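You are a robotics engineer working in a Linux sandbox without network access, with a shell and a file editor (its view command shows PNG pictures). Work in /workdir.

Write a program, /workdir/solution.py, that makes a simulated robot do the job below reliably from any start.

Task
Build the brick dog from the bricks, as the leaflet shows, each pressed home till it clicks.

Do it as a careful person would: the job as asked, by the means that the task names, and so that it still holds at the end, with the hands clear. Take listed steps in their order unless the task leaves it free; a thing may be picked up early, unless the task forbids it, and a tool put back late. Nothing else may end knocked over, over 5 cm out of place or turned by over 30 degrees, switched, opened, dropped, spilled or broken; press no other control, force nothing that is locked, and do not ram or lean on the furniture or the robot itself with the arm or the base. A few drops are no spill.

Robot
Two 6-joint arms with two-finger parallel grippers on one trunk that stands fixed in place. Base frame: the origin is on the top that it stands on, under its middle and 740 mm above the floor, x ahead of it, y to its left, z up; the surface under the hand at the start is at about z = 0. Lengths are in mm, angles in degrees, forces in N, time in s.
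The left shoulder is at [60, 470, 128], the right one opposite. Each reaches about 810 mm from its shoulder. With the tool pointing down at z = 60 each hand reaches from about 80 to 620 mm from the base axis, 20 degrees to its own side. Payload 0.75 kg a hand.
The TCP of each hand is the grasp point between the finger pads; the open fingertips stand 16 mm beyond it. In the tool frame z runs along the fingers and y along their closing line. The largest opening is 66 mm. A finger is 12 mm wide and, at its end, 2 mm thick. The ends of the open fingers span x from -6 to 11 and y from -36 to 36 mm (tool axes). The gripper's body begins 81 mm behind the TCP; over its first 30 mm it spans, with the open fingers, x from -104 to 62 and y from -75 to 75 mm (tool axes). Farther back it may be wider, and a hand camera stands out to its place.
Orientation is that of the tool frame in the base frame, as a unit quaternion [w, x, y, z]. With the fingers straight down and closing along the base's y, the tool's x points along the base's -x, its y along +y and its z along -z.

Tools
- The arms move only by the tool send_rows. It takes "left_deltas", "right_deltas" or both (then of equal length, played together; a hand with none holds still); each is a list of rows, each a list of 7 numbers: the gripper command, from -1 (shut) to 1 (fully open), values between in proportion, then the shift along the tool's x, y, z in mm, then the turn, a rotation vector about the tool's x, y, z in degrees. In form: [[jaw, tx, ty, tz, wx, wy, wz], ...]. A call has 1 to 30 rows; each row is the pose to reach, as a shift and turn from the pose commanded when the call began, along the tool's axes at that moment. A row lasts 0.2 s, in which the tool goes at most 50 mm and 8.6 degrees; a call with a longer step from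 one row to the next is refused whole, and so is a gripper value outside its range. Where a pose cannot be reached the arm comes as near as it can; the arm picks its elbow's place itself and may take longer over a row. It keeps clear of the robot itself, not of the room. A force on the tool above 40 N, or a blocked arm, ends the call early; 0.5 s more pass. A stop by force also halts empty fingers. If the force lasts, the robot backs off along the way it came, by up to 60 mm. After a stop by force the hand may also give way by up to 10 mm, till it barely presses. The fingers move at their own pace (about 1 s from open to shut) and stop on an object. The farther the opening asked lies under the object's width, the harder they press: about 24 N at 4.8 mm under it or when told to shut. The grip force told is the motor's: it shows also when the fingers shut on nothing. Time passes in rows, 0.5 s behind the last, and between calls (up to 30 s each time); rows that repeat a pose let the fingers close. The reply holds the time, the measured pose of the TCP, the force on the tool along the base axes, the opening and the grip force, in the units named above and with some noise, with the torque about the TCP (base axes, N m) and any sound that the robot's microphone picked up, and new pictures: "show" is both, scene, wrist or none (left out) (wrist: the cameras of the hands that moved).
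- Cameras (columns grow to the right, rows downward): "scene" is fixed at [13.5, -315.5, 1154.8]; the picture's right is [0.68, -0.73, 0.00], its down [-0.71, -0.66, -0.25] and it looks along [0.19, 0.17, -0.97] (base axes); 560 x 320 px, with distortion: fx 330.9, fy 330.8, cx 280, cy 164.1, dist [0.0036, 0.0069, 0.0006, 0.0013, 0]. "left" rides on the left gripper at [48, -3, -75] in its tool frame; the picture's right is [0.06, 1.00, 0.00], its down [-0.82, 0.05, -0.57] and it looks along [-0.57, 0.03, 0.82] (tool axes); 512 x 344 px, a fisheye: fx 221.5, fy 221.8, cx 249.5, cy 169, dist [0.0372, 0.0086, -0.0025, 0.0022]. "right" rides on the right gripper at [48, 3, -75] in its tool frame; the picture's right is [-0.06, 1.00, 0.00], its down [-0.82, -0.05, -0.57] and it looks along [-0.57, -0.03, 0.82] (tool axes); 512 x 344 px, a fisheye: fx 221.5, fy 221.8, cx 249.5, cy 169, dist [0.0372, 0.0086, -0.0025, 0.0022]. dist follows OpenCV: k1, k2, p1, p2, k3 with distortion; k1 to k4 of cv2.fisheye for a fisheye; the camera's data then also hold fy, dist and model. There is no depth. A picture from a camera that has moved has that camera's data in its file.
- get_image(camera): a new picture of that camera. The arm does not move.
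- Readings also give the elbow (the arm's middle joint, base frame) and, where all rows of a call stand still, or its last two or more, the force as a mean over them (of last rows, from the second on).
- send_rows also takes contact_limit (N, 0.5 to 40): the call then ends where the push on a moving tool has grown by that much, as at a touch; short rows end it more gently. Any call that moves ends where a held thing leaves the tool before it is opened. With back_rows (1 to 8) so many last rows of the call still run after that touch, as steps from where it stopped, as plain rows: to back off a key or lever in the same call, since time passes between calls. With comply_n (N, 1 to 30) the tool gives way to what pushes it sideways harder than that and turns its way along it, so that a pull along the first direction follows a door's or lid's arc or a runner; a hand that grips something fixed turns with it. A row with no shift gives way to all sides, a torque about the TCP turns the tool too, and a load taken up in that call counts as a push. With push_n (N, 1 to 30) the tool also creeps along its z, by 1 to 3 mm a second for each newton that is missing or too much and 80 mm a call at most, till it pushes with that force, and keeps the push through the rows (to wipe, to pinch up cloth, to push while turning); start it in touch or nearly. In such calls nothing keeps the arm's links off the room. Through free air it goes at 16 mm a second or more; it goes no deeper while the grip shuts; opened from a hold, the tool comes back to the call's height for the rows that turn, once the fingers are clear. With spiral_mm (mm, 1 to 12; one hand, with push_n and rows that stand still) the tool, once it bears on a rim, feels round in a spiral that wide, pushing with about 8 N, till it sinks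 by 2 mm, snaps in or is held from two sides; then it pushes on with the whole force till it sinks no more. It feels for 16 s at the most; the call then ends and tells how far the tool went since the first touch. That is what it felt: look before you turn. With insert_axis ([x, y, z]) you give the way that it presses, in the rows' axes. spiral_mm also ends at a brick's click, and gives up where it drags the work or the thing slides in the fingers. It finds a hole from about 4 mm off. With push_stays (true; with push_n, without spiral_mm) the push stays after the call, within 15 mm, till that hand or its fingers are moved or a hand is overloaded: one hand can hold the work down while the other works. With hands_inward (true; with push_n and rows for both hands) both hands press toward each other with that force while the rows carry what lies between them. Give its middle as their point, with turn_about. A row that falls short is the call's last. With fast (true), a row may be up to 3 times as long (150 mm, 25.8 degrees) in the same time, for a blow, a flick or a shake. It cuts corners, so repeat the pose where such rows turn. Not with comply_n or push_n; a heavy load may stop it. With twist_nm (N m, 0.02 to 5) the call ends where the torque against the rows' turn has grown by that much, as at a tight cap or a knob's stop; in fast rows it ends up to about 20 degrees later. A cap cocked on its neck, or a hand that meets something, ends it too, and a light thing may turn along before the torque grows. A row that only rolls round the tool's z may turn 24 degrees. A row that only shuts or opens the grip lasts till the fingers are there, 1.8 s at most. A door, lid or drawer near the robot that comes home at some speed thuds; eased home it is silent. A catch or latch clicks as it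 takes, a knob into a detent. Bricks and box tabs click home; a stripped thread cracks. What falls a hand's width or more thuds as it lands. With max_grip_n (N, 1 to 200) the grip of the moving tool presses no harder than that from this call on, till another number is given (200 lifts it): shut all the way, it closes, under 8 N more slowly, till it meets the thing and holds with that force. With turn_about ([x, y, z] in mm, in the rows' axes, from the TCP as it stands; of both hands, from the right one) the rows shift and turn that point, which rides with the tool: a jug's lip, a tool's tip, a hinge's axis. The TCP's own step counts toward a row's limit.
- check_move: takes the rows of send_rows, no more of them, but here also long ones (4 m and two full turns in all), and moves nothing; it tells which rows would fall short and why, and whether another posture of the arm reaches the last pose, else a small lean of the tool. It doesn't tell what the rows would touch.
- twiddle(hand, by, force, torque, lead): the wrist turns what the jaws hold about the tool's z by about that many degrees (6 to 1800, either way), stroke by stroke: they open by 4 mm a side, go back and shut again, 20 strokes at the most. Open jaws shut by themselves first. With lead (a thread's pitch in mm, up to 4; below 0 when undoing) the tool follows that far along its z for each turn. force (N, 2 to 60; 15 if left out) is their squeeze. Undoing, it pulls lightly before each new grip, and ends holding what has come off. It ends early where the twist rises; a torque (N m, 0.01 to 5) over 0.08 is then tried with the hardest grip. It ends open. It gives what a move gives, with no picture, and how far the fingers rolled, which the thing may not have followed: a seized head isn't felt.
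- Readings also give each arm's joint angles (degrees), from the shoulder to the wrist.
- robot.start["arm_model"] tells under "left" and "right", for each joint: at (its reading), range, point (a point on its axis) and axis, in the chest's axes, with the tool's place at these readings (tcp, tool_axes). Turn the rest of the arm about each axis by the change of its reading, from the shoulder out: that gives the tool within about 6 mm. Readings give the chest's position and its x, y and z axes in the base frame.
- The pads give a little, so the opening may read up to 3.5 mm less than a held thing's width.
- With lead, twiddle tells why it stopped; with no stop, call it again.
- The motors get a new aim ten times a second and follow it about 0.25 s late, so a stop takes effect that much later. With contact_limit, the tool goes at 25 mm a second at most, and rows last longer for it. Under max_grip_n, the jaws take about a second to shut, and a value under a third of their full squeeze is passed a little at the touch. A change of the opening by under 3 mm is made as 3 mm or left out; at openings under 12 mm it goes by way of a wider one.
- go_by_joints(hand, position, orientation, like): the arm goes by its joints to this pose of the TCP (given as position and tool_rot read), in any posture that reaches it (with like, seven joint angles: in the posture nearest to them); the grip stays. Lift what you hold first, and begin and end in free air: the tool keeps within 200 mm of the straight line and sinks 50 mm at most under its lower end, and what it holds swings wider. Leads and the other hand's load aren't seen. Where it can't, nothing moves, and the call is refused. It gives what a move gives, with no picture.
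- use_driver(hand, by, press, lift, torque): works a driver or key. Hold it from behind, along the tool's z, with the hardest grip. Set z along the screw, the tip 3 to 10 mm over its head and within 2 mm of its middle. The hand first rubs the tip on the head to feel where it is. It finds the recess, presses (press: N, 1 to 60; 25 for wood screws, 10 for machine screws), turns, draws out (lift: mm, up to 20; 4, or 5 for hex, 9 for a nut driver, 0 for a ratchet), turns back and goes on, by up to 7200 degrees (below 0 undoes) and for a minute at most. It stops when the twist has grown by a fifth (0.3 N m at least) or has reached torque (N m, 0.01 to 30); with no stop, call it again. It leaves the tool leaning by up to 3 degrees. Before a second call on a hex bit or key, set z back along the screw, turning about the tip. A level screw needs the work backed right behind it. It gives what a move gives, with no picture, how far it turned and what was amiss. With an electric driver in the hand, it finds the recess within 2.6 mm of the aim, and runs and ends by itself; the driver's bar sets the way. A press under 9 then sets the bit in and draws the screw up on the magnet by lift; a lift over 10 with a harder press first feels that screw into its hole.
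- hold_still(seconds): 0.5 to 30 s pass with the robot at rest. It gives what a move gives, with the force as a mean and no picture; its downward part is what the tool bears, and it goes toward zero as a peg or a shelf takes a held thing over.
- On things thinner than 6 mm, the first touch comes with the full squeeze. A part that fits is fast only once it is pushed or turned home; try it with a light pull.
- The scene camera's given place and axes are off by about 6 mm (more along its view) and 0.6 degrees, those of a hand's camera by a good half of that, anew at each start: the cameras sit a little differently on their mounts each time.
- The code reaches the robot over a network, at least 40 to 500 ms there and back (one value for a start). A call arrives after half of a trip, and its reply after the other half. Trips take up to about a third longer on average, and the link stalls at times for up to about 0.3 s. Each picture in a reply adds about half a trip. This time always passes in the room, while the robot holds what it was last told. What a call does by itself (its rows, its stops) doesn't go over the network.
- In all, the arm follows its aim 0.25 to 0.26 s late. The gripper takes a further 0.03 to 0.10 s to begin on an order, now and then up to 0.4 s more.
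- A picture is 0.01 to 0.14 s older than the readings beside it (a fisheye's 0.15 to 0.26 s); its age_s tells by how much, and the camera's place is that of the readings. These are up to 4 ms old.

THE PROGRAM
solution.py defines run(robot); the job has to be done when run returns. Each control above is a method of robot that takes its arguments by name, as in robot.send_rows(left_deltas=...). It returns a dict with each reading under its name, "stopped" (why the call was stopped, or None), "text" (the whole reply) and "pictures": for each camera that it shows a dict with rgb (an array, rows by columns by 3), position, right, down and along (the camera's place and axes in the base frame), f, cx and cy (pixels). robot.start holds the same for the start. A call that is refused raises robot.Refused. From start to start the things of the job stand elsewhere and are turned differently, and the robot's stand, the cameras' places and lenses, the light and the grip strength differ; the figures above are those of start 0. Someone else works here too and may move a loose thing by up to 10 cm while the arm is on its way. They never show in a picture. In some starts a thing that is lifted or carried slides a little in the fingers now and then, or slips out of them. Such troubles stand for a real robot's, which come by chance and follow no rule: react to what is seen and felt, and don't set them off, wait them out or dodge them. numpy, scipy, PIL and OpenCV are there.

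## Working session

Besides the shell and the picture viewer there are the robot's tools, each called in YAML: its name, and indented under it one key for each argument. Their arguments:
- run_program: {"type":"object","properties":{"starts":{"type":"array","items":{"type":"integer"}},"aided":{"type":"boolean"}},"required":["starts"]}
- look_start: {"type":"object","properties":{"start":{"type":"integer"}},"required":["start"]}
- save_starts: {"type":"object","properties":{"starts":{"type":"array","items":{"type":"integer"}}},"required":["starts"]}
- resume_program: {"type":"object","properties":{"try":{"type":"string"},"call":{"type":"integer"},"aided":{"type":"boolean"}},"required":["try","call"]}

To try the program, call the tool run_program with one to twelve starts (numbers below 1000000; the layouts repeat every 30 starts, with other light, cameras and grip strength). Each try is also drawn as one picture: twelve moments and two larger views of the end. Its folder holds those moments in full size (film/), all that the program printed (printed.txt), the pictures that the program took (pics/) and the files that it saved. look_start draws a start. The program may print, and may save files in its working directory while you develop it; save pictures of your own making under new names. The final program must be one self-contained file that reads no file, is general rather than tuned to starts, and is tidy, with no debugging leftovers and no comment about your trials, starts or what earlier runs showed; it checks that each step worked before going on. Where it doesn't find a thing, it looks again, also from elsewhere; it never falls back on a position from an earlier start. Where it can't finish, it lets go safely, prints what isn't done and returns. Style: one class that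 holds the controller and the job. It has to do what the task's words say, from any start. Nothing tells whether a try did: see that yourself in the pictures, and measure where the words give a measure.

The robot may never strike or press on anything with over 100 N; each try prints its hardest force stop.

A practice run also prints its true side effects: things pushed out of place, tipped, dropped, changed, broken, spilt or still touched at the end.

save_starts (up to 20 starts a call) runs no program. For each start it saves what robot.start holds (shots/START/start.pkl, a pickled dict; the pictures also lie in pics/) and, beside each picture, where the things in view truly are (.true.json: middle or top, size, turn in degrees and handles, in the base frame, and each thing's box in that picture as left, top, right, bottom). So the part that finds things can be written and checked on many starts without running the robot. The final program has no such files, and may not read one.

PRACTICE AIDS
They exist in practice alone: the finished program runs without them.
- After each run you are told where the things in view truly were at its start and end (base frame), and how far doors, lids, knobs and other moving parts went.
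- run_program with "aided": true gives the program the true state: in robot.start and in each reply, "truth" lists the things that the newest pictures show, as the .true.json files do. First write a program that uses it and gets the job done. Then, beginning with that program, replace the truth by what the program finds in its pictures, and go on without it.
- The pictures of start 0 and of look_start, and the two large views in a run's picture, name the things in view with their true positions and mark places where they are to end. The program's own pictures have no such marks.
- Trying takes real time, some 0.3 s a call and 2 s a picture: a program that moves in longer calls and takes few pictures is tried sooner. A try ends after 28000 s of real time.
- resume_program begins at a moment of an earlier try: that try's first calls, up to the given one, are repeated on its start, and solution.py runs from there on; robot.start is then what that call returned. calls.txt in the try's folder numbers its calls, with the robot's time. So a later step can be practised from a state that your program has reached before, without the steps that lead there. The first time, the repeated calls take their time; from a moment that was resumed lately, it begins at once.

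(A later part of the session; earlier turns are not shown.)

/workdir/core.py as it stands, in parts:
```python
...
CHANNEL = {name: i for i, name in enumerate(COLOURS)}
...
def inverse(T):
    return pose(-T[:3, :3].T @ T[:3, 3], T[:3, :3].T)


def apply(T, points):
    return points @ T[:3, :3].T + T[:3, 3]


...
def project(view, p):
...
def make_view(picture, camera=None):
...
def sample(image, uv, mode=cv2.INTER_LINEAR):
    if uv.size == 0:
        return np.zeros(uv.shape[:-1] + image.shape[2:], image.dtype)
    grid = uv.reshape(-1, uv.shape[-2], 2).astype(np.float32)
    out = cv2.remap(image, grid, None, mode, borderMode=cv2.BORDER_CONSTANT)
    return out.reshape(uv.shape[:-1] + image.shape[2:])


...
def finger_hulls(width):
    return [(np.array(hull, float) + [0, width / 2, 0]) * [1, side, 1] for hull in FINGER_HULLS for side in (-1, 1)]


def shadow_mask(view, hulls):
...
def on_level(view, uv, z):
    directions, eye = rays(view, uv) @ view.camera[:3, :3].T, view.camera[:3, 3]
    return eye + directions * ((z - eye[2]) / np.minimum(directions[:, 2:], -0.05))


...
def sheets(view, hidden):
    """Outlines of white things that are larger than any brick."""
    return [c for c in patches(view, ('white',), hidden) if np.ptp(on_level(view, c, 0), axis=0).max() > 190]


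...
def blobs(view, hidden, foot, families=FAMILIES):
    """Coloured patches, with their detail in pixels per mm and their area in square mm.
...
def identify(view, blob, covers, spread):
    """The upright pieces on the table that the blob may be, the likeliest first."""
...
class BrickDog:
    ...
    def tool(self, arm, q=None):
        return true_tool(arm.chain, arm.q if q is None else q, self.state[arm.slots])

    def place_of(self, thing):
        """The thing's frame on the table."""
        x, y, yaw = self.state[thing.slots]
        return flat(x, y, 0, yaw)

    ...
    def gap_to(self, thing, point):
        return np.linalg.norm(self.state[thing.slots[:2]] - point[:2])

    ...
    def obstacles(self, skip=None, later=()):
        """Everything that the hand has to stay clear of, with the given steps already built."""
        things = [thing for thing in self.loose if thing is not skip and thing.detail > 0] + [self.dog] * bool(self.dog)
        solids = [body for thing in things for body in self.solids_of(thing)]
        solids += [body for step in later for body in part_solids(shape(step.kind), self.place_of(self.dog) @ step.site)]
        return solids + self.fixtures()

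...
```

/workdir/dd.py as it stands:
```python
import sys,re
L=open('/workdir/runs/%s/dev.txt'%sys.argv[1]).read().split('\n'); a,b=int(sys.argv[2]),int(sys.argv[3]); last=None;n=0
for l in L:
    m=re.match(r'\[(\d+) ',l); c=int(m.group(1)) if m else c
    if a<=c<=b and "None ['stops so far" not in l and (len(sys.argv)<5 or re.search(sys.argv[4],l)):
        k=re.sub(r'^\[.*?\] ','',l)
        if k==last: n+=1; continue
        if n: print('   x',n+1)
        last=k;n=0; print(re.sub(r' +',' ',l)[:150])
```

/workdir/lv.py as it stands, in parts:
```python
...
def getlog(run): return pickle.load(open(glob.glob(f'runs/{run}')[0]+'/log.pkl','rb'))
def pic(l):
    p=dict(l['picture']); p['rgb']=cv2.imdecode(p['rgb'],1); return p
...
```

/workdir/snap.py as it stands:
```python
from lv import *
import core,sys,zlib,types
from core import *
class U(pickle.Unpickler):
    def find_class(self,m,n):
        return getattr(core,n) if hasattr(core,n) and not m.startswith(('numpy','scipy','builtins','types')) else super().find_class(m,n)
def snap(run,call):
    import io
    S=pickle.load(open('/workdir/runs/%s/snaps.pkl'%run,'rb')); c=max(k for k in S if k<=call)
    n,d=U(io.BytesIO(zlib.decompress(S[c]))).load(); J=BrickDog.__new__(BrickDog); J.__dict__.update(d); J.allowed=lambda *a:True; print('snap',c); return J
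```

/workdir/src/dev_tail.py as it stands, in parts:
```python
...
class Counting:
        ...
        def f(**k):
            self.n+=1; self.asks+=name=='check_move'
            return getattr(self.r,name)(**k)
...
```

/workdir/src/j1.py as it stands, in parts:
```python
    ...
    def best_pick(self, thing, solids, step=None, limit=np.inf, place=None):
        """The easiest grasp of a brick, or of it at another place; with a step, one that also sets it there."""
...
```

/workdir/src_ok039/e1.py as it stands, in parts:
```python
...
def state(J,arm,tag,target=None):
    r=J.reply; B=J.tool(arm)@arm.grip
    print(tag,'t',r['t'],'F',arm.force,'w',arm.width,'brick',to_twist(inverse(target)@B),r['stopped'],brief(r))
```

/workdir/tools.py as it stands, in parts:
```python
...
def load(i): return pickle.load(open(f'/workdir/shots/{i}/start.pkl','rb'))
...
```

```bash
cd /workdir && cat src/d0.py
```

```text
# Finding things in a picture

COMPASS = np.c_[np.cos(np.arange(24) * np.pi / 12), np.sin(np.arange(24) * np.pi / 12)]
FAMILIES = (('white', 'black'), ('orange',), ('red',), ('blue',))
UP, UPRIGHT = np.array([0.0, 0.0, 1.0]), np.eye(4)

def symmetry(kind):
    s = shape(kind)
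    return 360 if s.form == 'slope' else 90 if s.half[0] == s.half[1] else 180

def family(kind):
    return next(colours for colours in FAMILIES if KINDS[kind][0] in colours)

@lru_cache(None)
def hull_points(kind):
    s = shape(kind)
    points = np.vstack([s.corners] + [stud + ring(STUD_RADIUS, STUD_HEIGHT, 6)[0] for stud in s.studs])
    return points[ConvexHull(points).vertices]

def mass_centre(kind):
    s = shape(kind)
    return np.array([-2.5 if s.form == 'slope' else 0, 0, 0.55 * s.height + 1.4])

def middle_of(guess):
    return apply(guess.place, mass_centre(guess.kind))

def resting(kind, rotation, level=0.0):
    """The pose of a turned piece with its middle over the origin and its lowest point on a level."""
    x, y, _ = rotation[:, 2] * shape(kind).height / 2
    return pose((-x, -y, level - (hull_points(kind) @ rotation[2]).min()), rotation)

@lru_cache(None)
def attitudes(kind):
    """All the ways that a fallen piece may be tipped, each with whether it then lies flat on a face."""
    ways = []
    for tilt in range(0, 181, 15):
        step = 15 if 30 < tilt < 150 else 30 if tilt % 180 else 360
        for side in range(0, symmetry(kind), step):
            rotation = turn(y=tilt) @ turn(z=side)
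            ways.append((rotation, (shape(kind).planes[:, :3] @ rotation[2]).min() < -0.99))
    return ways

def finger_hulls(width):
    return [(np.array(hull, float) + [0, width / 2, 0]) * [1, side, 1] for hull in FINGER_HULLS for side in (-1, 1)]

def shadow_mask(view, hulls):
    mask, back = np.zeros(view.usable.shape, np.uint8), inverse(view.camera)
    for corners in hulls:
        for face in apply(back, corners)[ConvexHull(corners).simplices]:
            border = np.vstack([np.linspace(a, b, 8) for a, b in zip(face, np.roll(face, -1, 0))])
            if border[:, 2].max() > 0:
                cv2.fillPoly(mask, [project(view, border).round().astype(np.int32)], 1)
    return mask

def on_level(view, uv, z):
    directions, eye = rays(view, uv) @ view.camera[:3, :3].T, view.camera[:3, 3]
    return eye + directions * ((z - eye[2]) / np.minimum(directions[:, 2:], -0.05))

def is_below(view, point):
    eye = view.camera[:3, 3]
    return np.linalg.norm(point[:2] - eye[:2]) < 1.25 * eye[2] + 20

def patches(view, colours, hidden, widest=None):
    """Outlines of what has one of the colours; with widest (px), without the parts that are wider than that."""
    chance = sum(view.colour[CHANNEL[c]] for c in colours)
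    mask = cv2.morphologyEx((chance > 0.5).astype(np.uint8), cv2.MORPH_CLOSE, np.ones((3, 3)))
    mask &= view.usable & (hidden == 0)
    if widest:
        core = cv2.distanceTransform(np.pad(mask, 1, mode='edge'), cv2.DIST_L2, 5)[1:-1, 1:-1] > widest / 2
        mask &= cv2.distanceTransform(1 - core.astype(np.uint8), cv2.DIST_L2, 5) > widest * 0.54 + 1
    mask = cv2.morphologyEx(mask, cv2.MORPH_OPEN, np.ones((3, 3)))
    return [c for c in cv2.findContours(mask, cv2.RETR_EXTERNAL, cv2.CHAIN_APPROX_NONE)[0] if cv2.contourArea(c) > 30]

def sheets(view, hidden):
    """Outlines of white things that are larger than any brick."""
    return [c for c in patches(view, ('white',), hidden) if np.ptp(on_level(view, c, 0), axis=0).max() > 190]

def sheet_feet(views):
    """Where standing sheets meet the table, as x and the span of y. A shorter edge just before a foot is a brick's."""
    points = np.zeros((0, 3))
    for view in views:
        bare = view.colour[CHANNEL['wood']] * (view.hidden == 0)
        for outline in sheets(view, view.hidden):
            rim = on_level(view, outline, 0)
            before = project(view, apply(inverse(view.camera), rim - [7, 0, 0]))
            points = np.vstack([points, rim[(sample(bare, before) > 0.5) & (np.abs(rim[:, 0] - 520) < 120)]])
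    while len(points):
        lines = [points[np.abs(points[:, 0] - x) < 7] for x in range(400, 641, 2)]
        lines = [line[np.argsort(line[:, 1])] for line in lines]
        runs = [run for line in lines for run in np.split(line, np.flatnonzero(np.diff(line[:, 1]) > 140) + 1)]
        run = max(runs, key=lambda run: np.minimum(np.diff(run[:, 1]), 3).sum())
        if np.minimum(np.diff(run[:, 1]), 3).sum() < 70:
            return
        yield np.median(run[:, 0]), run[0, 1], run[-1, 1]
        points = points[(points[:, 1] < run[0, 1] - 20) | (points[:, 1] > run[-1, 1] + 20)]

def table_reach(views, line, outward):
    """How far the bare table goes on from a line of points, in the given direction."""
    points, bare, seen = line + np.arange(0, 500, 5)[:, None, None] * outward, 0, 1e-3
    for view in views:
        uv, clear = project(view, apply(inverse(view.camera), points)), np.float32(view.usable & (view.hidden == 0))
        bare, seen = bare + sample(clear * view.colour[CHANNEL['wood']], uv), seen + sample(clear, uv)
    return 5 * np.argmin(np.r_[(bare / seen).mean(1) > 0.25, False])

def table_corner(views):
    """Where the table ends ahead and to the right."""
    return (520 + table_reach(views, np.linspace((520, -560, 0), (520, 400, 0), 60), np.array([1, 0, 0])),
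            -590 - table_reach(views, np.linspace((180, -590, 0), (520, -590, 0), 40), np.array([0, -1, 0])))

def sheet_mask(view, hidden, foot):
    """The pixels of the leaflet; where the x of its foot is known, without a white brick that lies before it."""
    mask = cv2.drawContours(np.zeros_like(hidden), sheets(view, hidden), -1, 1, cv2.FILLED)
    v, u = np.nonzero(mask)
    if foot and len(u):
        mask[v, u] = on_level(view, np.c_[u, v], 0)[:, 0] > foot - 6
    return mask

def blobs(view, hidden, foot, families=FAMILIES):
    """Coloured patches, with their detail in pixels per mm and their area in square mm.
    'cut' is the share of the outline that something hides; 'sure' tells the directions without."""
    sheet = sheet_mask(view, hidden, foot)
    blocked, beside = (cv2.dilate(mask, np.ones((3, 3), np.uint8)) for mask in (hidden | (1 - view.usable), sheet))
    for colours in families:
        for contour in patches(view, colours, hidden | sheet, 70 * view.K[0, 0] / (view.camera[2, 3] - BRICK)):
            u, v = contour[:, 0].T
            moments, spans = cv2.moments(cv2.convexHull(contour)), contour[:, 0] @ COMPASS.T
            touching, inside = (blocked | beside)[v, u], cv2.drawContours(np.zeros_like(hidden), [contour], 0, 1, cv2.FILLED) > 0
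            centre = np.array([moments['m10'], moments['m01']]) / moments['m00']
            point = on_level(view, centre, 10)[0]
            detail = view.K[0, 0] / np.linalg.norm(point - view.camera[:3, 3])
            yield Record(colours=colours, shares={c: view.colour[CHANNEL[c]][inside].mean() for c in colours},
                         centre=centre, point=point, detail=detail, area=moments['m00'] / detail ** 2, spans=spans.max(0),
                         sure=touching[spans.argmax(0)] == 0, cut=(blocked[v, u] if foot else touching).mean())

def outline_guesses(view, blob, kind, rest=UPRIGHT):
    """Places and turns at which the silhouette of a piece that rests so fits the blob, with the misfit in mm."""
    s, points, level = shape(kind), apply(rest, hull_points(kind)), abs(rest[2, 2]) > 0.99
    centre = on_level(view, blob.centre, (points[:, 2].min() + points[:, 2].max()) / 2 - 1)[0] * [1, 1, 0]
    yaws = np.arange(0, symmetry(kind) if level else 360, 3.0)
    turns = Rotation.from_rotvec(np.outer(yaws, UP), degrees=True).as_matrix()
    back = inverse(view.camera)
    uv = project(view, apply(back, points @ turns.transpose(0, 2, 1) + centre))
    J = (project(view, apply(back, centre + np.eye(3)[:2])) - project(view, apply(back, centre))).T
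    size, weights = np.sqrt(abs(np.linalg.det(J))), np.where(blob.sure, 1.0, 0.1)
    gaps = blob.spans - (uv @ COMPASS.T).max(1) - (1.2 if s.colour == 'black' else 0.3)
    shifts = np.linalg.lstsq(COMPASS @ J * weights[:, None], (gaps * weights).T, rcond=None)[0].T
    gaps -= shifts @ (COMPASS @ J).T
    gaps = np.where(blob.sure | (gaps > 0), gaps, 0.1 * gaps)
    misfit = np.sqrt(gaps.var(1) + 0.3 * gaps.mean(1) ** 2) / size
    if s.form == 'round' and level:
        chosen = range(0, len(yaws), 5)
    else:
        chosen = np.flatnonzero((misfit <= np.roll(misfit, 1)) & (misfit < np.roll(misfit, -1)))
        chosen = sorted(chosen, key=lambda k: misfit[k])[:2 if level and s.form == 'box' else 4]
    return [Record(kind=kind, misfit=misfit[k], size=size, place=flat(*(centre[:2] + shifts[k]), 0, yaws[k]) @ rest) for k in chosen]

def judge(view, blob, guess, covers, spread, slack=2.5):
    """Fits a guess to the picture's edges, about its middle and along the table's axes, and scores it."""
    s, reach = shape(guess.kind), max(3, slack * guess.size)
    frame = pose(apply(guess.place, UP * s.height / 2))
    part = inverse(frame) @ guess.place
    guess.fit = fit_edges(view, inverse(view.camera) @ frame, [(s, part)], [(c, inverse(frame) @ p) for c, p in covers],
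                          spread, (reach, reach, max(3, reach / 2), 2, 2, 1.5, 1.5))
    guess.place = view.camera @ guess.fit.T @ part
    guess.score = (guess.fit.match - 0.15) * guess.fit.count ** 0.45 - 0.5 * guess.misfit + blob.shares[s.colour]
    return guess

def identify(view, blob, covers, spread):
    """The upright pieces on the table that the blob may be, the likeliest first."""
    guesses = [g for kind in KINDS if blob.shares.get(KINDS[kind][0], 0) > 0.25 for g in outline_guesses(view, blob, kind)]
    blob.misfits = {g.kind: g.misfit for g in sorted(guesses, key=lambda g: -g.misfit)}
    least = min(blob.misfits.values(), default=0)
    guesses = [judge(view, blob, g, covers, spread) for g in guesses
               if g.misfit < min(least + 1.5, 2.8 + 0.03 * shape(g.kind).half[0])]
    return sorted((g for g in guesses if g.fit.match > 0.4), key=lambda g: -g.score)

def fallen_guesses(view, blob, kind, levels, may_lean):
    """The poses, on any of the levels, in which a piece explains the blob best."""
    flats, tipped = [], []
    for (rotation, is_flat), level in product(attitudes(kind), levels):
        if is_flat or may_lean:
            (flats if is_flat else tipped).extend(outline_guesses(view, blob, kind, resting(kind, rotation, level)))
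    flats, tipped = (sorted((g for g in group if g.misfit < 5), key=lambda g: g.misfit)[:40] for group in (flats, tipped))
    for guess in flats:
        judge(view, blob, guess, view.covers, (5, 5, 2, 0.5, 0.5, 5)).leans = False
    for guess in tipped:
        judge(view, blob, guess, view.covers, (5, 5, 4, 8, 8, 6), 3.5).leans = True
    return [g for group in (flats, tipped) for g in sorted(group, key=lambda g: -g.score)[:6] if g.fit.match > 0.25]

def colour_share(view, T, kind, covers, colours):
    """How much of a piece is in view, and how much of that has one of the colours. The covers are in its own frame."""
    s, eye = shape(kind), inverse(T)[:3, 3]
    points = np.vstack([(s.edges[0] - mass_centre(kind)) * scale + mass_centre(kind) for scale in (0.3, 0.6, 0.85)])
    uv = project(view, apply(T, points))
    free = sample(view.usable, uv, cv2.INTER_NEAREST) > 0
    for cover, place in covers:
        free &= ~behind_solid(cover.planes, apply(inverse(place), points), apply(inverse(place), eye))
    return free.mean(), sum(sample(view.colour[CHANNEL[c]], uv[free]).sum() for c in colours) / max(free.sum(), 1)

def refined(views, guess):
    """A guess whose pose is fitted freely to several pictures at once."""
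    start = frame = pose(apply(guess.place, mass_centre(guess.kind)))
    part, stiffness = inverse(start) @ guess.place, np.diag(1 / np.array([4, 4, 4, 8, 8, 8]) ** 2)
    for reach in (8, 8, 6, 6, 4, 4, 3, 3):
        rows = []
        for view in views:
            T, covers = inverse(view.camera) @ frame, [(c, inverse(frame) @ p) for c, p in view.covers]
            uv, normal, A = linearise(view, T, visible_edges(view, T, [(shape(guess.kind), part)], covers))
            rows.append((A, *nearest_edges(view, uv, normal, reach)))
        step, _ = solve_step(*map(np.concatenate, zip(*rows)), stiffness, to_twist(inverse(start) @ frame), reach)
        frame = frame @ from_twist(step)
    return Record(kind=guess.kind, place=frame @ part, leans=True)

def agreement(views, guess):
    """How well one pose of a piece fits several pictures; a picture counts as far as it shows the piece."""
    frame = pose(apply(guess.place, mass_centre(guess.kind)))
    parts, rows = [(shape(guess.kind), inverse(frame) @ guess.place)], []
    for view in views:
        T, covers = inverse(view.camera) @ frame, [(c, inverse(frame) @ p) for c, p in view.covers]
        fit = fit_edges(view, T, parts, covers, (0.7, 0.7, 0.7, 0.5, 0.5, 0.5), (4, 3, 2, 1.5, 1.5))
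        covers = [(c, inverse(guess.place) @ p) for c, p in view.covers]
        seen, share = colour_share(view, fit.T @ parts[0][1], guess.kind, covers, family(guess.kind))
        uv = project(view, apply(fit.T @ parts[0][1], hull_points(guess.kind)))
        around = uv[(uv @ COMPASS.T).argmax(0)] + 5 * COMPASS
        spill = sample(view.colour[CHANNEL[shape(guess.kind).colour]] * (view.covered == 0), around).mean()
        merit = fit.merit[np.unique(np.round(fit.uv / 2), axis=0, return_index=True)[1]]
        rows.append((seen, merit.sum() / max(len(merit), 1) * min(1, share / 0.6) * min(1, 1.15 - spill), len(merit)))
    seen, match, count = np.reshape(rows, (-1, 3)).T
    guess.match = seen @ match / max(seen.sum(), 1.7)
    guess.worth = (guess.match - 0.18 - 0.03 * guess.leans) * count.sum() ** 0.45
    return guess.worth

def plate_guess(view, hidden):
    """Where a rectangle of the base plate's size covers the most green and the least bare table."""
    free = (hidden == 0) & (view.usable > 0)
    green = np.argwhere(free & (view.colour[CHANNEL['green']] > 0.7))[:, ::-1]
    if len(green) < 300:
        return None
    centre, span = np.median(on_level(view, green[::5], PLATE), 0), np.arange(-240, 241, 3.0)
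    grid = np.stack(np.meshgrid(span, span, indexing='ij'), -1)
    worth = ((view.colour[CHANNEL['green']] - view.colour[CHANNEL['wood']]) * free).astype(np.float32)
    best = None
    for yaw in np.arange(0, 180, 3.0):
        points = grid @ turn(z=yaw)[:, :2].T + centre
        cover = sample(worth, project(view, apply(inverse(view.camera), points)))
        sums = cv2.boxFilter(cover, -1, (33, 65), borderType=cv2.BORDER_CONSTANT)
        k = np.unravel_index(sums.argmax(), sums.shape)
        if best is None or sums[k] > best.share:
            best = Record(share=sums[k], x=points[k][0], y=points[k][1], yaw=yaw)
    return best
```

```bash
cd /workdir && sed -n 1,200p src/v0.py | cut -c1-220
```

```text
"""Builds the brick dog of the leaflet on its base plate, with the hand cameras as the only guide. Units: mm, degrees, N."""
import re
from functools import lru_cache
from itertools import islice, product
from types import SimpleNamespace as Record

import cv2
import numpy as np
from scipy.ndimage import gaussian_filter
from scipy.spatial import ConvexHull
from scipy.spatial.transform import Rotation

PITCH, BRICK, PLATE, GAP = 16.0, 19.2, 6.4, 0.1
STUD_HEIGHT, STUD_RADIUS, STUD_BORE, SLOPE_LIP, WALL = 4.3, 4.7, 2.9, 6.7, 2.6
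KINDS = {  # colour, studs along and across, height, form
    'base': ('green', 12, 6, PLATE, 'box'),
    'red round': ('red', 2, 2, BRICK, 'round'),
    'white 2x4': ('white', 4, 2, BRICK, 'box'),
    'white 2x8': ('white', 8, 2, BRICK, 'box'),
    'white 1x2': ('white', 1, 2, BRICK, 'box'),
    'orange 2x2': ('orange', 2, 2, BRICK, 'box'),
    'orange 2x3': ('orange', 3, 2, BRICK, 'box'),
    'orange 2x4': ('orange', 4, 2, BRICK, 'box'),
    'orange slope': ('orange', 2, 2, BRICK, 'slope'),
    'black 2x3': ('black', 3, 2, BRICK, 'box'),
    'black round': ('black', 2, 2, PLATE, 'round'),
    'black slope': ('black', 2, 2, BRICK, 'slope'),
    'blue plate': ('blue', 3, 2, PLATE, 'box'),
}

COLOURS = {  # linear RGB, as a multiple of the table's wood
    'wood': (1.0, 1.0, 1.0), 'green': (0.04, 0.58, 0.22), 'white': (1.3, 1.9, 3.3), 'orange': (1.3, 0.42, 0.035),
    'red': (0.66, 0.045, 0.035), 'blue': (0.02, 0.15, 1.38), 'black': (0.04, 0.052, 0.085),
}
GLARE = (0.53, 1.0, 2.3)
CHANNEL = {name: i for i, name in enumerate(COLOURS)}
TABLE_LOW, TABLE_STEP, TABLE_SIZE = np.array([-3.6, -3.6, -5.0]), np.array([0.05, 0.05, 0.25]), np.array([144, 144, 28])

def pose(position=(0, 0, 0), rotation=None):
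    T = np.eye(4)
    T[:3, 3] = position
    if rotation is not None:
        T[:3, :3] = rotation
    return T

def turn(x=0.0, y=0.0, z=0.0):
    return Rotation.from_rotvec([x, y, z], degrees=True).as_matrix()

def flat(x, y, z, yaw):
    return pose((x, y, z), turn(z=yaw))

def inverse(T):
    return pose(-T[:3, :3].T @ T[:3, 3], T[:3, :3].T)

def apply(T, points):
    return points @ T[:3, :3].T + T[:3, 3]

def from_twist(v):
    return pose(v[:3], turn(*v[3:]))

def to_twist(T):
    return np.r_[T[:3, 3], Rotation.from_matrix(T[:3, :3]).as_rotvec(degrees=True)]

def unit(v):
    return v / np.maximum(np.linalg.norm(v, axis=-1, keepdims=True), 1e-9)

def project(view, p):
    x, y, z = p[..., 0], p[..., 1], p[..., 2]
    k = view.dist
    if view.fisheye:
        r = np.hypot(x, y) + 1e-9
        a = np.arctan2(r, z)
        a2 = a * a
        s = a * (1 + a2 * (k[0] + a2 * (k[1] + a2 * (k[2] + a2 * k[3])))) / r
        u, v = x * s, y * s
    else:
        z = np.maximum(z, 1.0)
        x, y = x / z, y / z
        r2 = np.minimum(x * x + y * y, 4.0)
        s = 1 + r2 * (k[0] + r2 * (k[1] + r2 * k[4]))
        u = x * s + 2 * k[2] * x * y + k[3] * (r2 + 2 * x * x)
        v = y * s + k[2] * (r2 + 2 * y * y) + 2 * k[3] * x * y
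    return np.stack([view.K[0, 0] * u + view.K[0, 2], view.K[1, 1] * v + view.K[1, 2]], -1)

def rays(view, uv):
    undistort = cv2.fisheye.undistortPoints if view.fisheye else cv2.undistortPoints
    n = undistort(np.asarray(uv, float).reshape(-1, 1, 2), view.K, view.dist).reshape(-1, 2)
    return unit(np.c_[n, np.ones(len(n))])

def colour_cell(relative):
    logs = np.log(relative)
    key = np.stack([logs[..., 0] - logs[..., 1], logs[..., 2] - logs[..., 1], logs.mean(-1)], -1)
    cell = np.clip(((key - TABLE_LOW) / TABLE_STEP).astype(int), 0, TABLE_SIZE - 1)
    return np.ravel_multi_index(tuple(np.moveaxis(cell, -1, 0)), TABLE_SIZE)

@lru_cache(None)
def colour_table():
    rng, count, layers = np.random.default_rng(0), 200000, []
    for name, albedo in COLOURS.items():
        wood = name == 'wood'
        light = np.where(rng.random(count) < (0.8 if wood else 0.5), rng.normal(0, 0.3, count), rng.normal(-0.8, 0.55, count))
        shade = np.exp(light[:, None] + np.minimum(light, 0.3)[:, None] * np.array([-0.1, 0, 0.16]))
        if name == 'black':  # its sides mirror the table
            shade *= np.exp(np.maximum(rng.uniform(-1.2, 1.2, (count, 1)), 0) * [0.45, 0, -0.8])
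        gloss = np.exp(np.minimum(rng.normal(-4.5, 1.2 if wood else 2.1, count) + light, -1.7 if wood else 0.5))
        value = shade * albedo + gloss[:, None] * GLARE
        value *= np.exp(rng.normal(0, 0.05, (count, 1)) * [-0.5, 0, 1] + rng.normal(0, 0.02, (count, 3)))
        value = np.maximum(value + rng.normal(0, 0.003, (count, 3)) * [0.5, 1, 2.5], 0) + np.array([0.001, 0.002, 0.005])
        cells = np.bincount(colour_cell(value), minlength=TABLE_SIZE.prod()).reshape(TABLE_SIZE).astype(np.float32)
        layers.append((gaussian_filter(cells, 0.7) + 0.02 * gaussian_filter(cells, (3, 3, 1.5)) + 1e-5) * (3 if wood else 1))
    table = np.stack(layers, -1).reshape(-1, len(COLOURS))
    return table / table.sum(1, keepdims=True)

def colour_maps(view):
    linear = (cv2.GaussianBlur(view.rgb.astype(np.float32), (0, 0), 0.6) / 255 + 0.02) ** 2.2
    x, y = np.meshgrid(np.arange(0, 520, 8.0), np.arange(-640, 400, 8.0))
    uv = project(view, apply(inverse(view.camera), np.c_[x.ravel(), y.ravel(), np.zeros(x.size)]))
    uv = np.vstack([uv, np.mgrid[130:390:8, 10:150:8].reshape(2, -1).T]) if view.fisheye else uv
    pixels = sample(linear, uv[sample(view.usable, uv, cv2.INTER_NEAREST) > 0])
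    pixels = pixels[pixels[:, 1] > 0.03]
    chroma = np.log(pixels[:, ::2] / pixels[:, 1:2])
    centre = np.log([1.9, 0.4])
    for radius in (0.35, 0.2, 0.15):
        near = np.linalg.norm(chroma - centre, axis=1) < radius
        if near.sum() < 10:
            break
        centre = np.median(chroma[near], 0)
    level = np.median(pixels[near, 1]) if near.any() else 0.18
    wood = level * np.exp([centre[0], 0, centre[1]])
    chances = colour_table()[colour_cell(linear / wood)]
    return [np.ascontiguousarray(chances[..., k]) for k in range(len(COLOURS))]

def make_view(picture, camera=None):
    axes = np.array([picture['right'], picture['down'], picture['along']], float).T
    view = Record(rgb=np.ascontiguousarray(picture['rgb'][..., :3]), fisheye=picture.get('model') == 'fisheye',
                  dist=np.array(picture.get('dist', np.zeros(5)), float),
                  K=np.array([[picture['f'], 0, picture['cx']], [0, picture.get('fy', picture['f']), picture['cy']], [0, 0, 1.0]]),
                  camera=pose(picture['position'], Rotation.from_matrix(axes).as_matrix()) if camera is None else camera)
    tone = cv2.GaussianBlur(np.sqrt(view.rgb.astype(np.float32) + 8) * 20, (0, 0), 0.6)
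    view.gx = cv2.Scharr(tone, cv2.CV_32F, 1, 0) / 32
    view.gy = cv2.Scharr(tone, cv2.CV_32F, 0, 1) / 32
    h, w = view.rgb.shape[:2]
    view.usable = np.zeros((h, w), np.uint8)
    view.usable[2:-2, 2:-2] = 1
    if view.fisheye:
        v, u = np.mgrid[:h, :w]
        view.usable[np.hypot(u - picture['cx'], v - picture['cy']) > 255] = 0
    view.colour = colour_maps(view)
    return view

def sample(image, uv, mode=cv2.INTER_LINEAR):
    if uv.size == 0:
        return np.zeros(uv.shape[:-1] + image.shape[2:], image.dtype)
    grid = uv.reshape(-1, uv.shape[-2], 2).astype(np.float32)
    out = cv2.remap(image, grid, None, mode, borderMode=cv2.BORDER_CONSTANT)
    return out.reshape(uv.shape[:-1] + image.shape[2:])

def ring(radius, z, count):
    a = (np.arange(count) + 0.5) * 2 * np.pi / count
    out = np.c_[np.cos(a), np.sin(a), np.zeros(count)]
    return out * radius + [0, 0, z], np.c_[-out[:, 1], out[:, 0], out[:, 2]], out

def line(a, b, spacing=1.6):
    a, b = np.array(a, float), np.array(b, float)
    length = np.linalg.norm(b - a)
    count = max(1, int((length - 2) / spacing))
    s = (length / 2 + (np.arange(count) - (count - 1) / 2) * spacing) / length
    return a + s[:, None] * (b - a), np.tile((b - a) / length, (count, 1))

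def joined(curves):
    """Points and tangents of several curves as one."""
    return tuple(np.vstack(column) for column in zip(*curves))

@lru_cache(None)
def shape(kind):
    """A piece's faces and edges; the origin is in the middle of its underside, and a slope falls toward x."""
    colour, nx, ny, height, form = KINDS[kind]
    a, b = nx * PITCH / 2 - GAP, ny * PITCH / 2 - GAP
    studs = np.array([[(i - (nx - 1) / 2) * PITCH, (j - (ny - 1) / 2) * PITCH, height]
                      for i in range(1 if form == 'slope' else nx) for j in range(ny)])
    planes = [[0, 0, 1, height], [0, 0, -1, 0]]
    if form == 'round':
        edges = [ring(a, z, 60)[:2] for z in (0, height)]
        planes += [[*n, a] for n in ring(a, 0, 24)[2]]
        corners = np.vstack([ring(a, z, 24)[0] for z in (0, height)])
        hollow = [ring(a - WALL, 0, 50)[:2]]
    else:
        side = [(-a, 0), (a, 0), (a, height), (-a, height)]
        planes += [[1, 0, 0, a], [-1, 0, 0, a], [0, 1, 0, b], [0, -1, 0, b]]
        if form == 'slope':
            side[2:3] = [(a, SLOPE_LIP), (0, height)]
            n = unit(np.array([height - SLOPE_LIP, 0, a]))
            planes.append([*n, n[2] * height])
        edges = [line((x, -b, z), (x, b, z)) for x, z in side]
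        edges += [line((p[0], y, p[1]), (q[0], y, q[1])) for y in (-b, b) for p, q in zip(side, side[1:] + side[:1])]
        corners = np.array([(x, y, z) for x, z in side for y in (-b, b)])
        inner = np.array([(1, 1, 0), (-1, 1, 0), (-1, -1, 0), (1, -1, 0)]) * [a - WALL, b - WALL, 0]
        hollow = [line(p, q) for p, q in zip(inner, np.roll(inner, 1, 0))]
        tubes = [ring(radius, 0, 14) for radius in (STUD_RADIUS, PITCH / np.sqrt(2) - STUD_RADIUS)]
        hollow += [(p + [(i - nx / 2) * PITCH, 0, 0], t) for i in range(1, nx) for p, t, _ in tubes]
```

```bash
cd /workdir && export OMP_NUM_THREADS=1 OPENBLAS_NUM_THREADS=1 && cat lv.py | head -40; ls runs | tail -50 | tr '\n' ' '; cat > t38.py <<'E'
from snap import *
import glob
for r in sorted(glob.glob('runs/04[01]_*')+glob.glob('runs/039_*')):
    r=r.split('/')[1]
    try:
        S=pickle.load(open('/workdir/runs/%s/snaps.pkl'%r,'rb')); 
        import io
        c=min(S); n,d=U(io.BytesIO(zlib.decompress(S[c]))).load()
        print(r,[(np.round(f).tolist(),round(f[2]-f[1])) for f in d['feet']])
    except Exception as e: print(r,'-',str(e)[:50])
E
python t38.py
```

```text
from dev import *
import sys,glob
exec(open('src/v0.py').read())
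def getlog(run): return pickle.load(open(glob.glob(f'runs/{run}')[0]+'/log.pkl','rb'))
def pic(l):
    p=dict(l['picture']); p['rgb']=cv2.imdecode(p['rgb'],1); return p
def frames(run,idx=None,out='tmp/a.png',box=None,S=1,cols=3,dots=True):
    L=getlog(run)['log']; ims=[];lab=[]
    for i in (idx if idx is not None else range(len(L))):
        l=L[i]; v=Record(rgb=pic(l)['rgb'])
        ims.append(overlay(v,[f[-1][::1 if S>1 else 3] for f in l['fits']] if dots else [],S,box)); lab.append('%d c%d %s'%(i%len(L),l['call'],l['who'][-1][:6]))
    montage(ims,out,cols,labels=lab)
if __name__=='__main__': frames(sys.argv[1],**eval('dict(%s)'%' '.join(sys.argv[2:])))
029_start8 030_start0 031_start1 031_start12 031_start16 031_start23 032_start43 032_start44 033_start43 034_start43 035_start43 036_start43 037_start1 037_start14 037_start23 037_start6 038_start45 038_start48 038_start50 038_start51 038_start55 038_start73 039_start31 039_start42 039_start46 039_start49 039_start52 039_start53 039_start54 039_start56 039_start57 039_start59 039_start74 039_start80 040_start13 040_start3 040_start5 040_start9 041_start60 041_start62 041_start64 041_start66 041_start67 041_start68 041_start70 041_start71 041_start77 041_start79 041_start83 041_start88 039_start31 [([529.0, -291.0, 169.0], 460), ([540.0, 660.0, 1103.0], 443)]
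039_start42 [([486.0, -268.0, 182.0], 450), ([499.0, 617.0, 1072.0], 456)]
039_start46 [([520.0, -339.0, 103.0], 442), ([547.0, 569.0, 1009.0], 440)]
039_start49 [([534.0, -420.0, 22.0], 443), ([530.0, 514.0, 724.0], 210)]
039_start52 [([548.0, -277.0, 167.0], 445), ([544.0, 673.0, 915.0], 243)]
039_start53 [([529.0, -322.0, 116.0], 438)]
039_start54 [([477.0, -244.0, 207.0], 451), ([494.0, 708.0, 1053.0], 345), ([483.0, -872.0, -637.0], 236)]
039_start56 [([534.0, -335.0, 122.0], 457)]
039_start57 [([544.0, -382.0, 74.0], 456), ([554.0, 565.0, 862.0], 297)]
039_start59 [([538.0, -380.0, 90.0], 469), ([534.0, 566.0, 1007.0], 441)]
039_start74 [([491.0, -223.0, 239.0], 462), ([486.0, 718.0, 1041.0], 323)]
039_start80 [([540.0, -473.0, -42.0], 430), ([552.0, 467.0, 730.0], 263)]
040_start13 [([538.0, -409.0, 33.0], 441), ([545.0, 563.0, 1016.0], 453)]
040_start3 [([491.0, -424.0, 28.0], 451), ([487.0, 526.0, 998.0], 472)]
040_start5 [([540.0, -300.0, 131.0], 431)]
040_start9 [([541.0, -390.0, 70.0], 460), ([554.0, 562.0, 1015.0], 453)]
041_start60 [([487.0, -383.0, 77.0], 460), ([495.0, 568.0, 1024.0], 456)]
041_start62 [([534.0, -300.0, 138.0], 438), ([552.0, 663.0, 1103.0], 440)]
041_start64 [([544.0, -335.0, 124.0], 460), ([554.0, 612.0, 1053.0], 441)]
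041_start66 [([548.0, -323.0, 108.0], 431)]
041_start67 [([547.0, -376.0, 60.0], 435)]
041_start68 [([493.0, -252.0, 213.0], 465), ([504.0, 707.0, 1088.0], 382)]
041_start70 [([544.0, -322.0, 141.0], 463)]
041_start71 [([533.0, -279.0, 186.0], 464), ([535.0, 668.0, 1121.0], 453)]
041_start77 [([526.0, -400.0, 61.0], 461)]
041_start79 [([534.0, -425.0, 26.0], 451), ([534.0, 518.0, 927.0], 410)]
041_start83 [([529.0, -328.0, 126.0], 455), ([544.0, 621.0, 1081.0], 460)]
041_start88 [([535.0, -464.0, -8.0], 457), ([551.0, 461.0, 730.0], 269)]
```

```bash
cd /workdir && export OMP_NUM_THREADS=1 OPENBLAS_NUM_THREADS=1 && cat shots/*/pics/*.true.json | grep -o '"name": "[^"]*"' | sort | uniq -c; cat > t39.py <<'E'
from snap import *
np.set_printoptions(suppress=True,precision=1,linewidth=160)
run=sys.argv[1]
L=getlog(run)['log']; J=snap(run,int(sys.argv[2]))
for i in list(range(0,20))+eval(sys.argv[3]):
    l=L[i]; arm=[a for a in J.arms if a.hand==l['hand']][0]
    cam=J.tool(arm,l['q'])@arm.mount
    view=make_view(pic(l),cam); view.hidden=shadow_mask(view,[apply(J.tool(arm,l['q']),h) for h in finger_hulls(l['width'])])
    bare = view.colour[CHANNEL['wood']] * (view.hidden == 0)
    for outline in sheets(view, view.hidden):
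        rim = on_level(view, outline, 0)
        before = project(view, apply(inverse(view.camera), rim - [7, 0, 0]))
        p=rim[(sample(bare, before) > 0.5) & (np.abs(rim[:, 0] - J.feet[0][0]) < 7)&(rim[:,1]<400)]
        if len(p): print(i,l['hand'],cam[:3,3],len(p),np.median(p[:,0]).round(),np.sort(p[:,1])[[0,min(3,len(p)-1),-min(4,len(p)),-1]])
E
python t39.py 041_start71 362 "[113,117,118]"
```

```text
     87 "name": "black round plate"
     90 "name": "black two-by-three brick"
     90 "name": "blue two-by-three building plate"
     90 "name": "green base plate"
     90 "name": "orange two-by-four brick"
     90 "name": "orange two-by-three brick"
    273 "name": "orange two-by-two brick"
     90 "name": "orange two-by-two sloped brick"
     90 "name": "red round brick"
     90 "name": "white one-by-two brick"
     90 "name": "white two-by-eight brick"
    270 "name": "white two-by-four brick"
snap 362
0 right [ 226.2 -109.2  308.2] 139 533.0 [-252.9 -248.7   17.3   23.7]
1 right [ 254.4 -111.   282.9] 212 534.0 [-254.7 -248.4  145.9  181.8]
2 right [ 189.9 -107.9  314.4] 156 532.0 [-252.5 -248.1   67.9   75.1]
3 right [ 223.7 -107.8  324.4] 176 534.0 [-253.3 -247.8   77.3   84.1]
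4 right [ 226.7 -313.   320.8] 62 535.0 [-244.7 -239.1 -130.2 -125.3]
5 right [ 192.  -314.6  316.1] 52 536.0 [-244.  -237.9 -138.9 -131.7]
6 right [ 255.2 -313.7  287.1] 124 537.0 [-245.4 -240.1   44.3  101.2]
6 right [ 255.2 -313.7  287.1] 7 534.0 [-889.2 -880.1 -880.1 -684.1]
7 right [ 231.6 -314.5  303.7] 33 535.0 [-244.3 -238.5 -185.4 -179. ]
9 right [ 255.5 -494.2  284.3] 37 539.0 [-235.5 -228.3 -124.7  -92.5]
9 right [ 255.5 -494.2  284.3] 2 533.0 [-849.3 -848.9 -849.3 -848.9]
9 right [ 255.5 -494.2  284.3] 5 532.0 [-816.9 -814.4 -815.9 -813.9]
12 left [231.2 113.3 301.6] 102 529.0 [-19.9 -13.7 170.7 173.4]
13 left [256.8 103.7 270.8] 202 528.0 [-261.4 -255.2  171.6  176.4]
14 left [192.  104.7 304.8] 118 531.0 [-68.4 -61.4 167.8 172.3]
15 left [226.1 105.7 313.8] 135 530.0 [-72.4 -66.3 170.8 175.2]
17 left [192.6 334.4 309.6] 7 534.0 [159.  165.5 165.5 169.6]
18 left [254.8 334.3 279.2] 148 530.0 [-272.8 -255.4  167.7  171. ]
113 right [ 607.3 -329.6  311.6] 13 534.0 [-258.7 -257.3 -250.6 -180.8]
117 right [ 581.4 -276.8  302.8] 11 531.0 [-889.7 -887.4 -841.4 -686.5]
118 right [ 522.6 -315.7  294.1] 12 531.0 [-259.7 -258.5   62.4   70.4]
```

```bash
cd /workdir && export OMP_NUM_THREADS=1 OPENBLAS_NUM_THREADS=1 && cat > t40.py <<'E'
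from snap import *
np.set_printoptions(suppress=True,precision=1,linewidth=160)
J=snap('041_start71',345)
t=[t for t in J.loose if t.kind=='blue plate'][0]; print(J.state[t.slots], [(o.kind,o.known,J.state[o.slots]) for o in J.loose if J.gap_to(o,J.place_of(t)[:3,3])<100])
J.loose=[o for o in J.loose if o is t or J.gap_to(o,J.place_of(t)[:3,3])>30]
for y in (-279,-270,-260,-255,-250,-245,-240,-230):
    J.feet=[(533,y,180)]; t.banned=set()
    p=J.best_pick(t,J.obstacles(t)); print(y,p and (p.way.key,round(p.cost,1)))
E
python t40.py; python dd.py 041_start71 0 3000 "black 2x3" | cut -c1-200 | head -20; grep -l "blue" runs/*start11/dev.txt runs/*start41/dev.txt 2>/dev/null
```

```text
snap 342
[ 590.7 -303.1    0. ] [('blue plate', False, array([ 590.7, -303.1,    0. ]))]
-279 ((270, 0, 32, 0), np.float64(8.6))
-270 ((270, 0, 32, 0), np.float64(8.6))
-260 ((270, 0, 24, 0), np.float64(5.6))
-255 ((270, 0, 24, 0), np.float64(5.6))
-250 ((270, 0, 16, 0), np.float64(3.3))
-245 ((270, 0, 16, 0), np.float64(3.3))
-240 ((270, 0, 8, 0), np.float64(1.9))
-230 ((270, 0, 8, 0), np.float64(1.9))
[275 544] plan black 2x3 [141.79 64.55 -65.89] right cost 0.1/0.0 (180, 0, 0, 0) 
[300 603] DONE 7 black 2x3 pushes 0 pops 0 asks 48
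[347 735] plan black 2x3 [ 602.31 -306.8 -48.36] right cost 25.8/25.0 (90, 0, -48, -10) 
[356 768] SETBACK the fingers do not get down beside the black 2x3
[359 784] gone black 2x3 [ 606.96 -306.13 -48.02] False
[370 830] gone black 2x3 [ 605.37 -305.2 -47.83] False
```

```bash
cd /workdir && export OMP_NUM_THREADS=1 OPENBLAS_NUM_THREADS=1 && sed -i "s/snap('041_start71',345)/snap('041_start71',362)/" t40.py && python t40.py
```

```text
snap 362
[ 605.4 -304.3  -48.5] [('blue plate', True, array([ 605.4, -304.3,  -48.5]))]
-279 None
-270 ((270, 0, 40, 0), np.float64(14.0))
-260 ((270, 0, 32, 0), np.float64(8.9))
-255 ((270, 0, 32, 0), np.float64(8.9))
-250 ((270, 0, 24, 0), np.float64(6.0))
-245 ((270, 0, 24, 0), np.float64(6.0))
-240 ((270, 0, 24, 0), np.float64(6.0))
-230 ((270, 0, 16, 0), np.float64(4.2))
```

```bash
cd /workdir && export OMP_NUM_THREADS=1 OPENBLAS_NUM_THREADS=1 && cat > t41.py <<'E'
from snap import *
np.set_printoptions(suppress=True,precision=1,linewidth=160)
run=sys.argv[1]
L=getlog(run)['log']; J=snap(run,int(sys.argv[2])); P=np.array(eval(sys.argv[4]))
for i in eval(sys.argv[3]):
    l=L[i]; arm=[a for a in J.arms if a.hand==l['hand']][0]
    view=make_view(pic(l),l['camera']); view.hidden=shadow_mask(view,[apply(l['tool'],h) for h in finger_hulls(l['width'])])
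    for b in blobs(view,view.hidden,l['foot']):
        if np.linalg.norm(b.point[:2]-P)<40:
            G=identify(view,b,[],(5,5,2,1,1,5))
            print(i,l['call'],b.colours,{k:round(float(v),2) for k,v in b.shares.items()},b.point,round(b.area),round(b.cut,2),[(g.kind,round(g.fit.match,2),round(g.score,1)) for g in G[:2]])
E
python t41.py 041_start71 362 "range(110,128)" "(605,-304)"
```

```text
snap 362
111 344 ('white', 'black') {'white': 0.06, 'black': 0.87} [ 614.8 -296.8   10. ] 77 0.0 []
111 344 ('white', 'black') {'white': 0.0, 'black': 0.94} [ 614.2 -325.8   10. ] 105 0.0 []
111 344 ('blue',) {'blue': 0.99} [ 599.4 -305.3   10. ] 1315 0.0 [('blue plate', 0.44, np.float64(3.9))]
112 346 ('white', 'black') {'white': 0.57, 'black': 0.18} [ 593.4 -287.2   10. ] 606 0.0 []
112 346 ('white', 'black') {'white': 0.09, 'black': 0.8} [ 620.1 -314.5   10. ] 481 0.0 []
112 346 ('blue',) {'blue': 0.97} [ 602.3 -306.6   10. ] 1361 0.0 [('blue plate', 0.51, np.float64(4.8))]
113 347 ('white', 'black') {'white': 0.4, 'black': 0.42} [ 602.4 -302.    10. ] 2152 0.0 [('black 2x3', 0.42, np.float64(2.8))]
113 347 ('blue',) {'blue': 0.97} [ 602.2 -306.3   10. ] 1368 0.0 [('blue plate', 0.51, np.float64(4.7))]
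114 349 ('blue',) {'blue': 0.92} [ 613.7 -297.6   10. ] 760 0.37 [('blue plate', 0.53, np.float64(4.2))]
115 350 ('white', 'black') {'white': 0.05, 'black': 0.85} [ 598.1 -309.4   10. ] 388 0.0 []
115 350 ('blue',) {'blue': 0.91} [ 611.7 -298.5   10. ] 1322 0.0 []
116 352 ('white', 'black') {'white': 0.04, 'black': 0.85} [ 603.6 -305.3   10. ] 504 0.0 []
116 352 ('blue',) {'blue': 0.93} [ 617.8 -291.2   10. ] 1129 0.0 []
117 359 ('white', 'black') {'white': 0.55, 'black': 0.17} [ 629.1 -303.1   10. ] 127 0.0 []
117 359 ('white', 'black') {'white': 0.64, 'black': 0.1} [ 596.4 -282.7   10. ] 593 0.0 []
117 359 ('blue',) {'blue': 0.99} [ 605.2 -304.    10. ] 1576 0.0 [('blue plate', 0.47, np.float64(4.5))]
118 361 ('blue',) {'blue': 0.99} [ 603.6 -304.2   10. ] 1579 0.0 [('blue plate', 0.48, np.float64(4.9))]
119 362 ('blue',) {'blue': 0.99} [ 603.6 -304.4   10. ] 1464 0.0 [('blue plate', 0.47, np.float64(4.4))]
120 363 ('white', 'black') {'white': 0.01, 'black': 0.94} [ 621.  -323.1   10. ] 116 0.0 []
120 363 ('blue',) {'blue': 0.99} [ 603.8 -305.1   10. ] 1406 0.0 [('blue plate', 0.48, np.float64(4.4))]
121 364 ('white', 'black') {'white': 0.02, 'black': 0.88} [ 623.6 -321.    10. ] 82 0.0 []
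121 364 ('blue',) {'blue': 0.99} [ 603.9 -305.1   10. ] 1403 0.0 [('blue plate', 0.47, np.float64(4.1))]
122 366 ('white', 'black') {'white': 0.36, 'black': 0.45} [ 605.1 -303.3   10. ] 2214 0.0 [('black 2x3', 0.49, np.float64(4.1))]
122 366 ('blue',) {'blue': 0.92} [ 606.2 -305.3   10. ] 1385 0.0 [('blue plate', 0.52, np.float64(4.9))]
123 370 ('blue',) {'blue': 0.99} [ 605.1 -304.3   10. ] 1444 0.0 [('blue plate', 0.42, np.float64(3.6))]
124 371 ('white', 'black') {'white': 0.63, 'black': 0.15} [ 606. -292.   10.] 1293 0.0 []
124 371 ('blue',) {'blue': 0.99} [ 605.  -303.9   10. ] 1552 0.0 [('blue plate', 0.48, np.float64(4.5))]
125 373 ('white', 'black') {'white': 0.67, 'black': 0.06} [ 592.  -280.6   10. ] 330 0.0 []
125 373 ('blue',) {'blue': 0.99} [ 603.3 -304.    10. ] 1561 0.0 [('blue plate', 0.49, np.float64(4.9))]
126 374 ('white', 'black') {'white': 0.69, 'black': 0.04} [ 586.3 -282.4   10. ] 115 0.0 []
126 374 ('blue',) {'blue': 0.99} [ 603.3 -304.    10. ] 1573 0.0 [('blue plate', 0.47, np.float64(4.7))]
127 375 ('white', 'black') {'white': 0.14, 'black': 0.76} [ 616. -293.   10.] 63 0.0 []
127 375 ('white', 'black') {'white': 0.0, 'black': 0.93} [ 617.4 -325.4   10. ] 148 0.0 []
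127 375 ('blue',) {'blue': 0.99} [ 603.3 -304.9   10. ] 1368 0.0 [('blue plate', 0.5, np.float64(4.8))]
```

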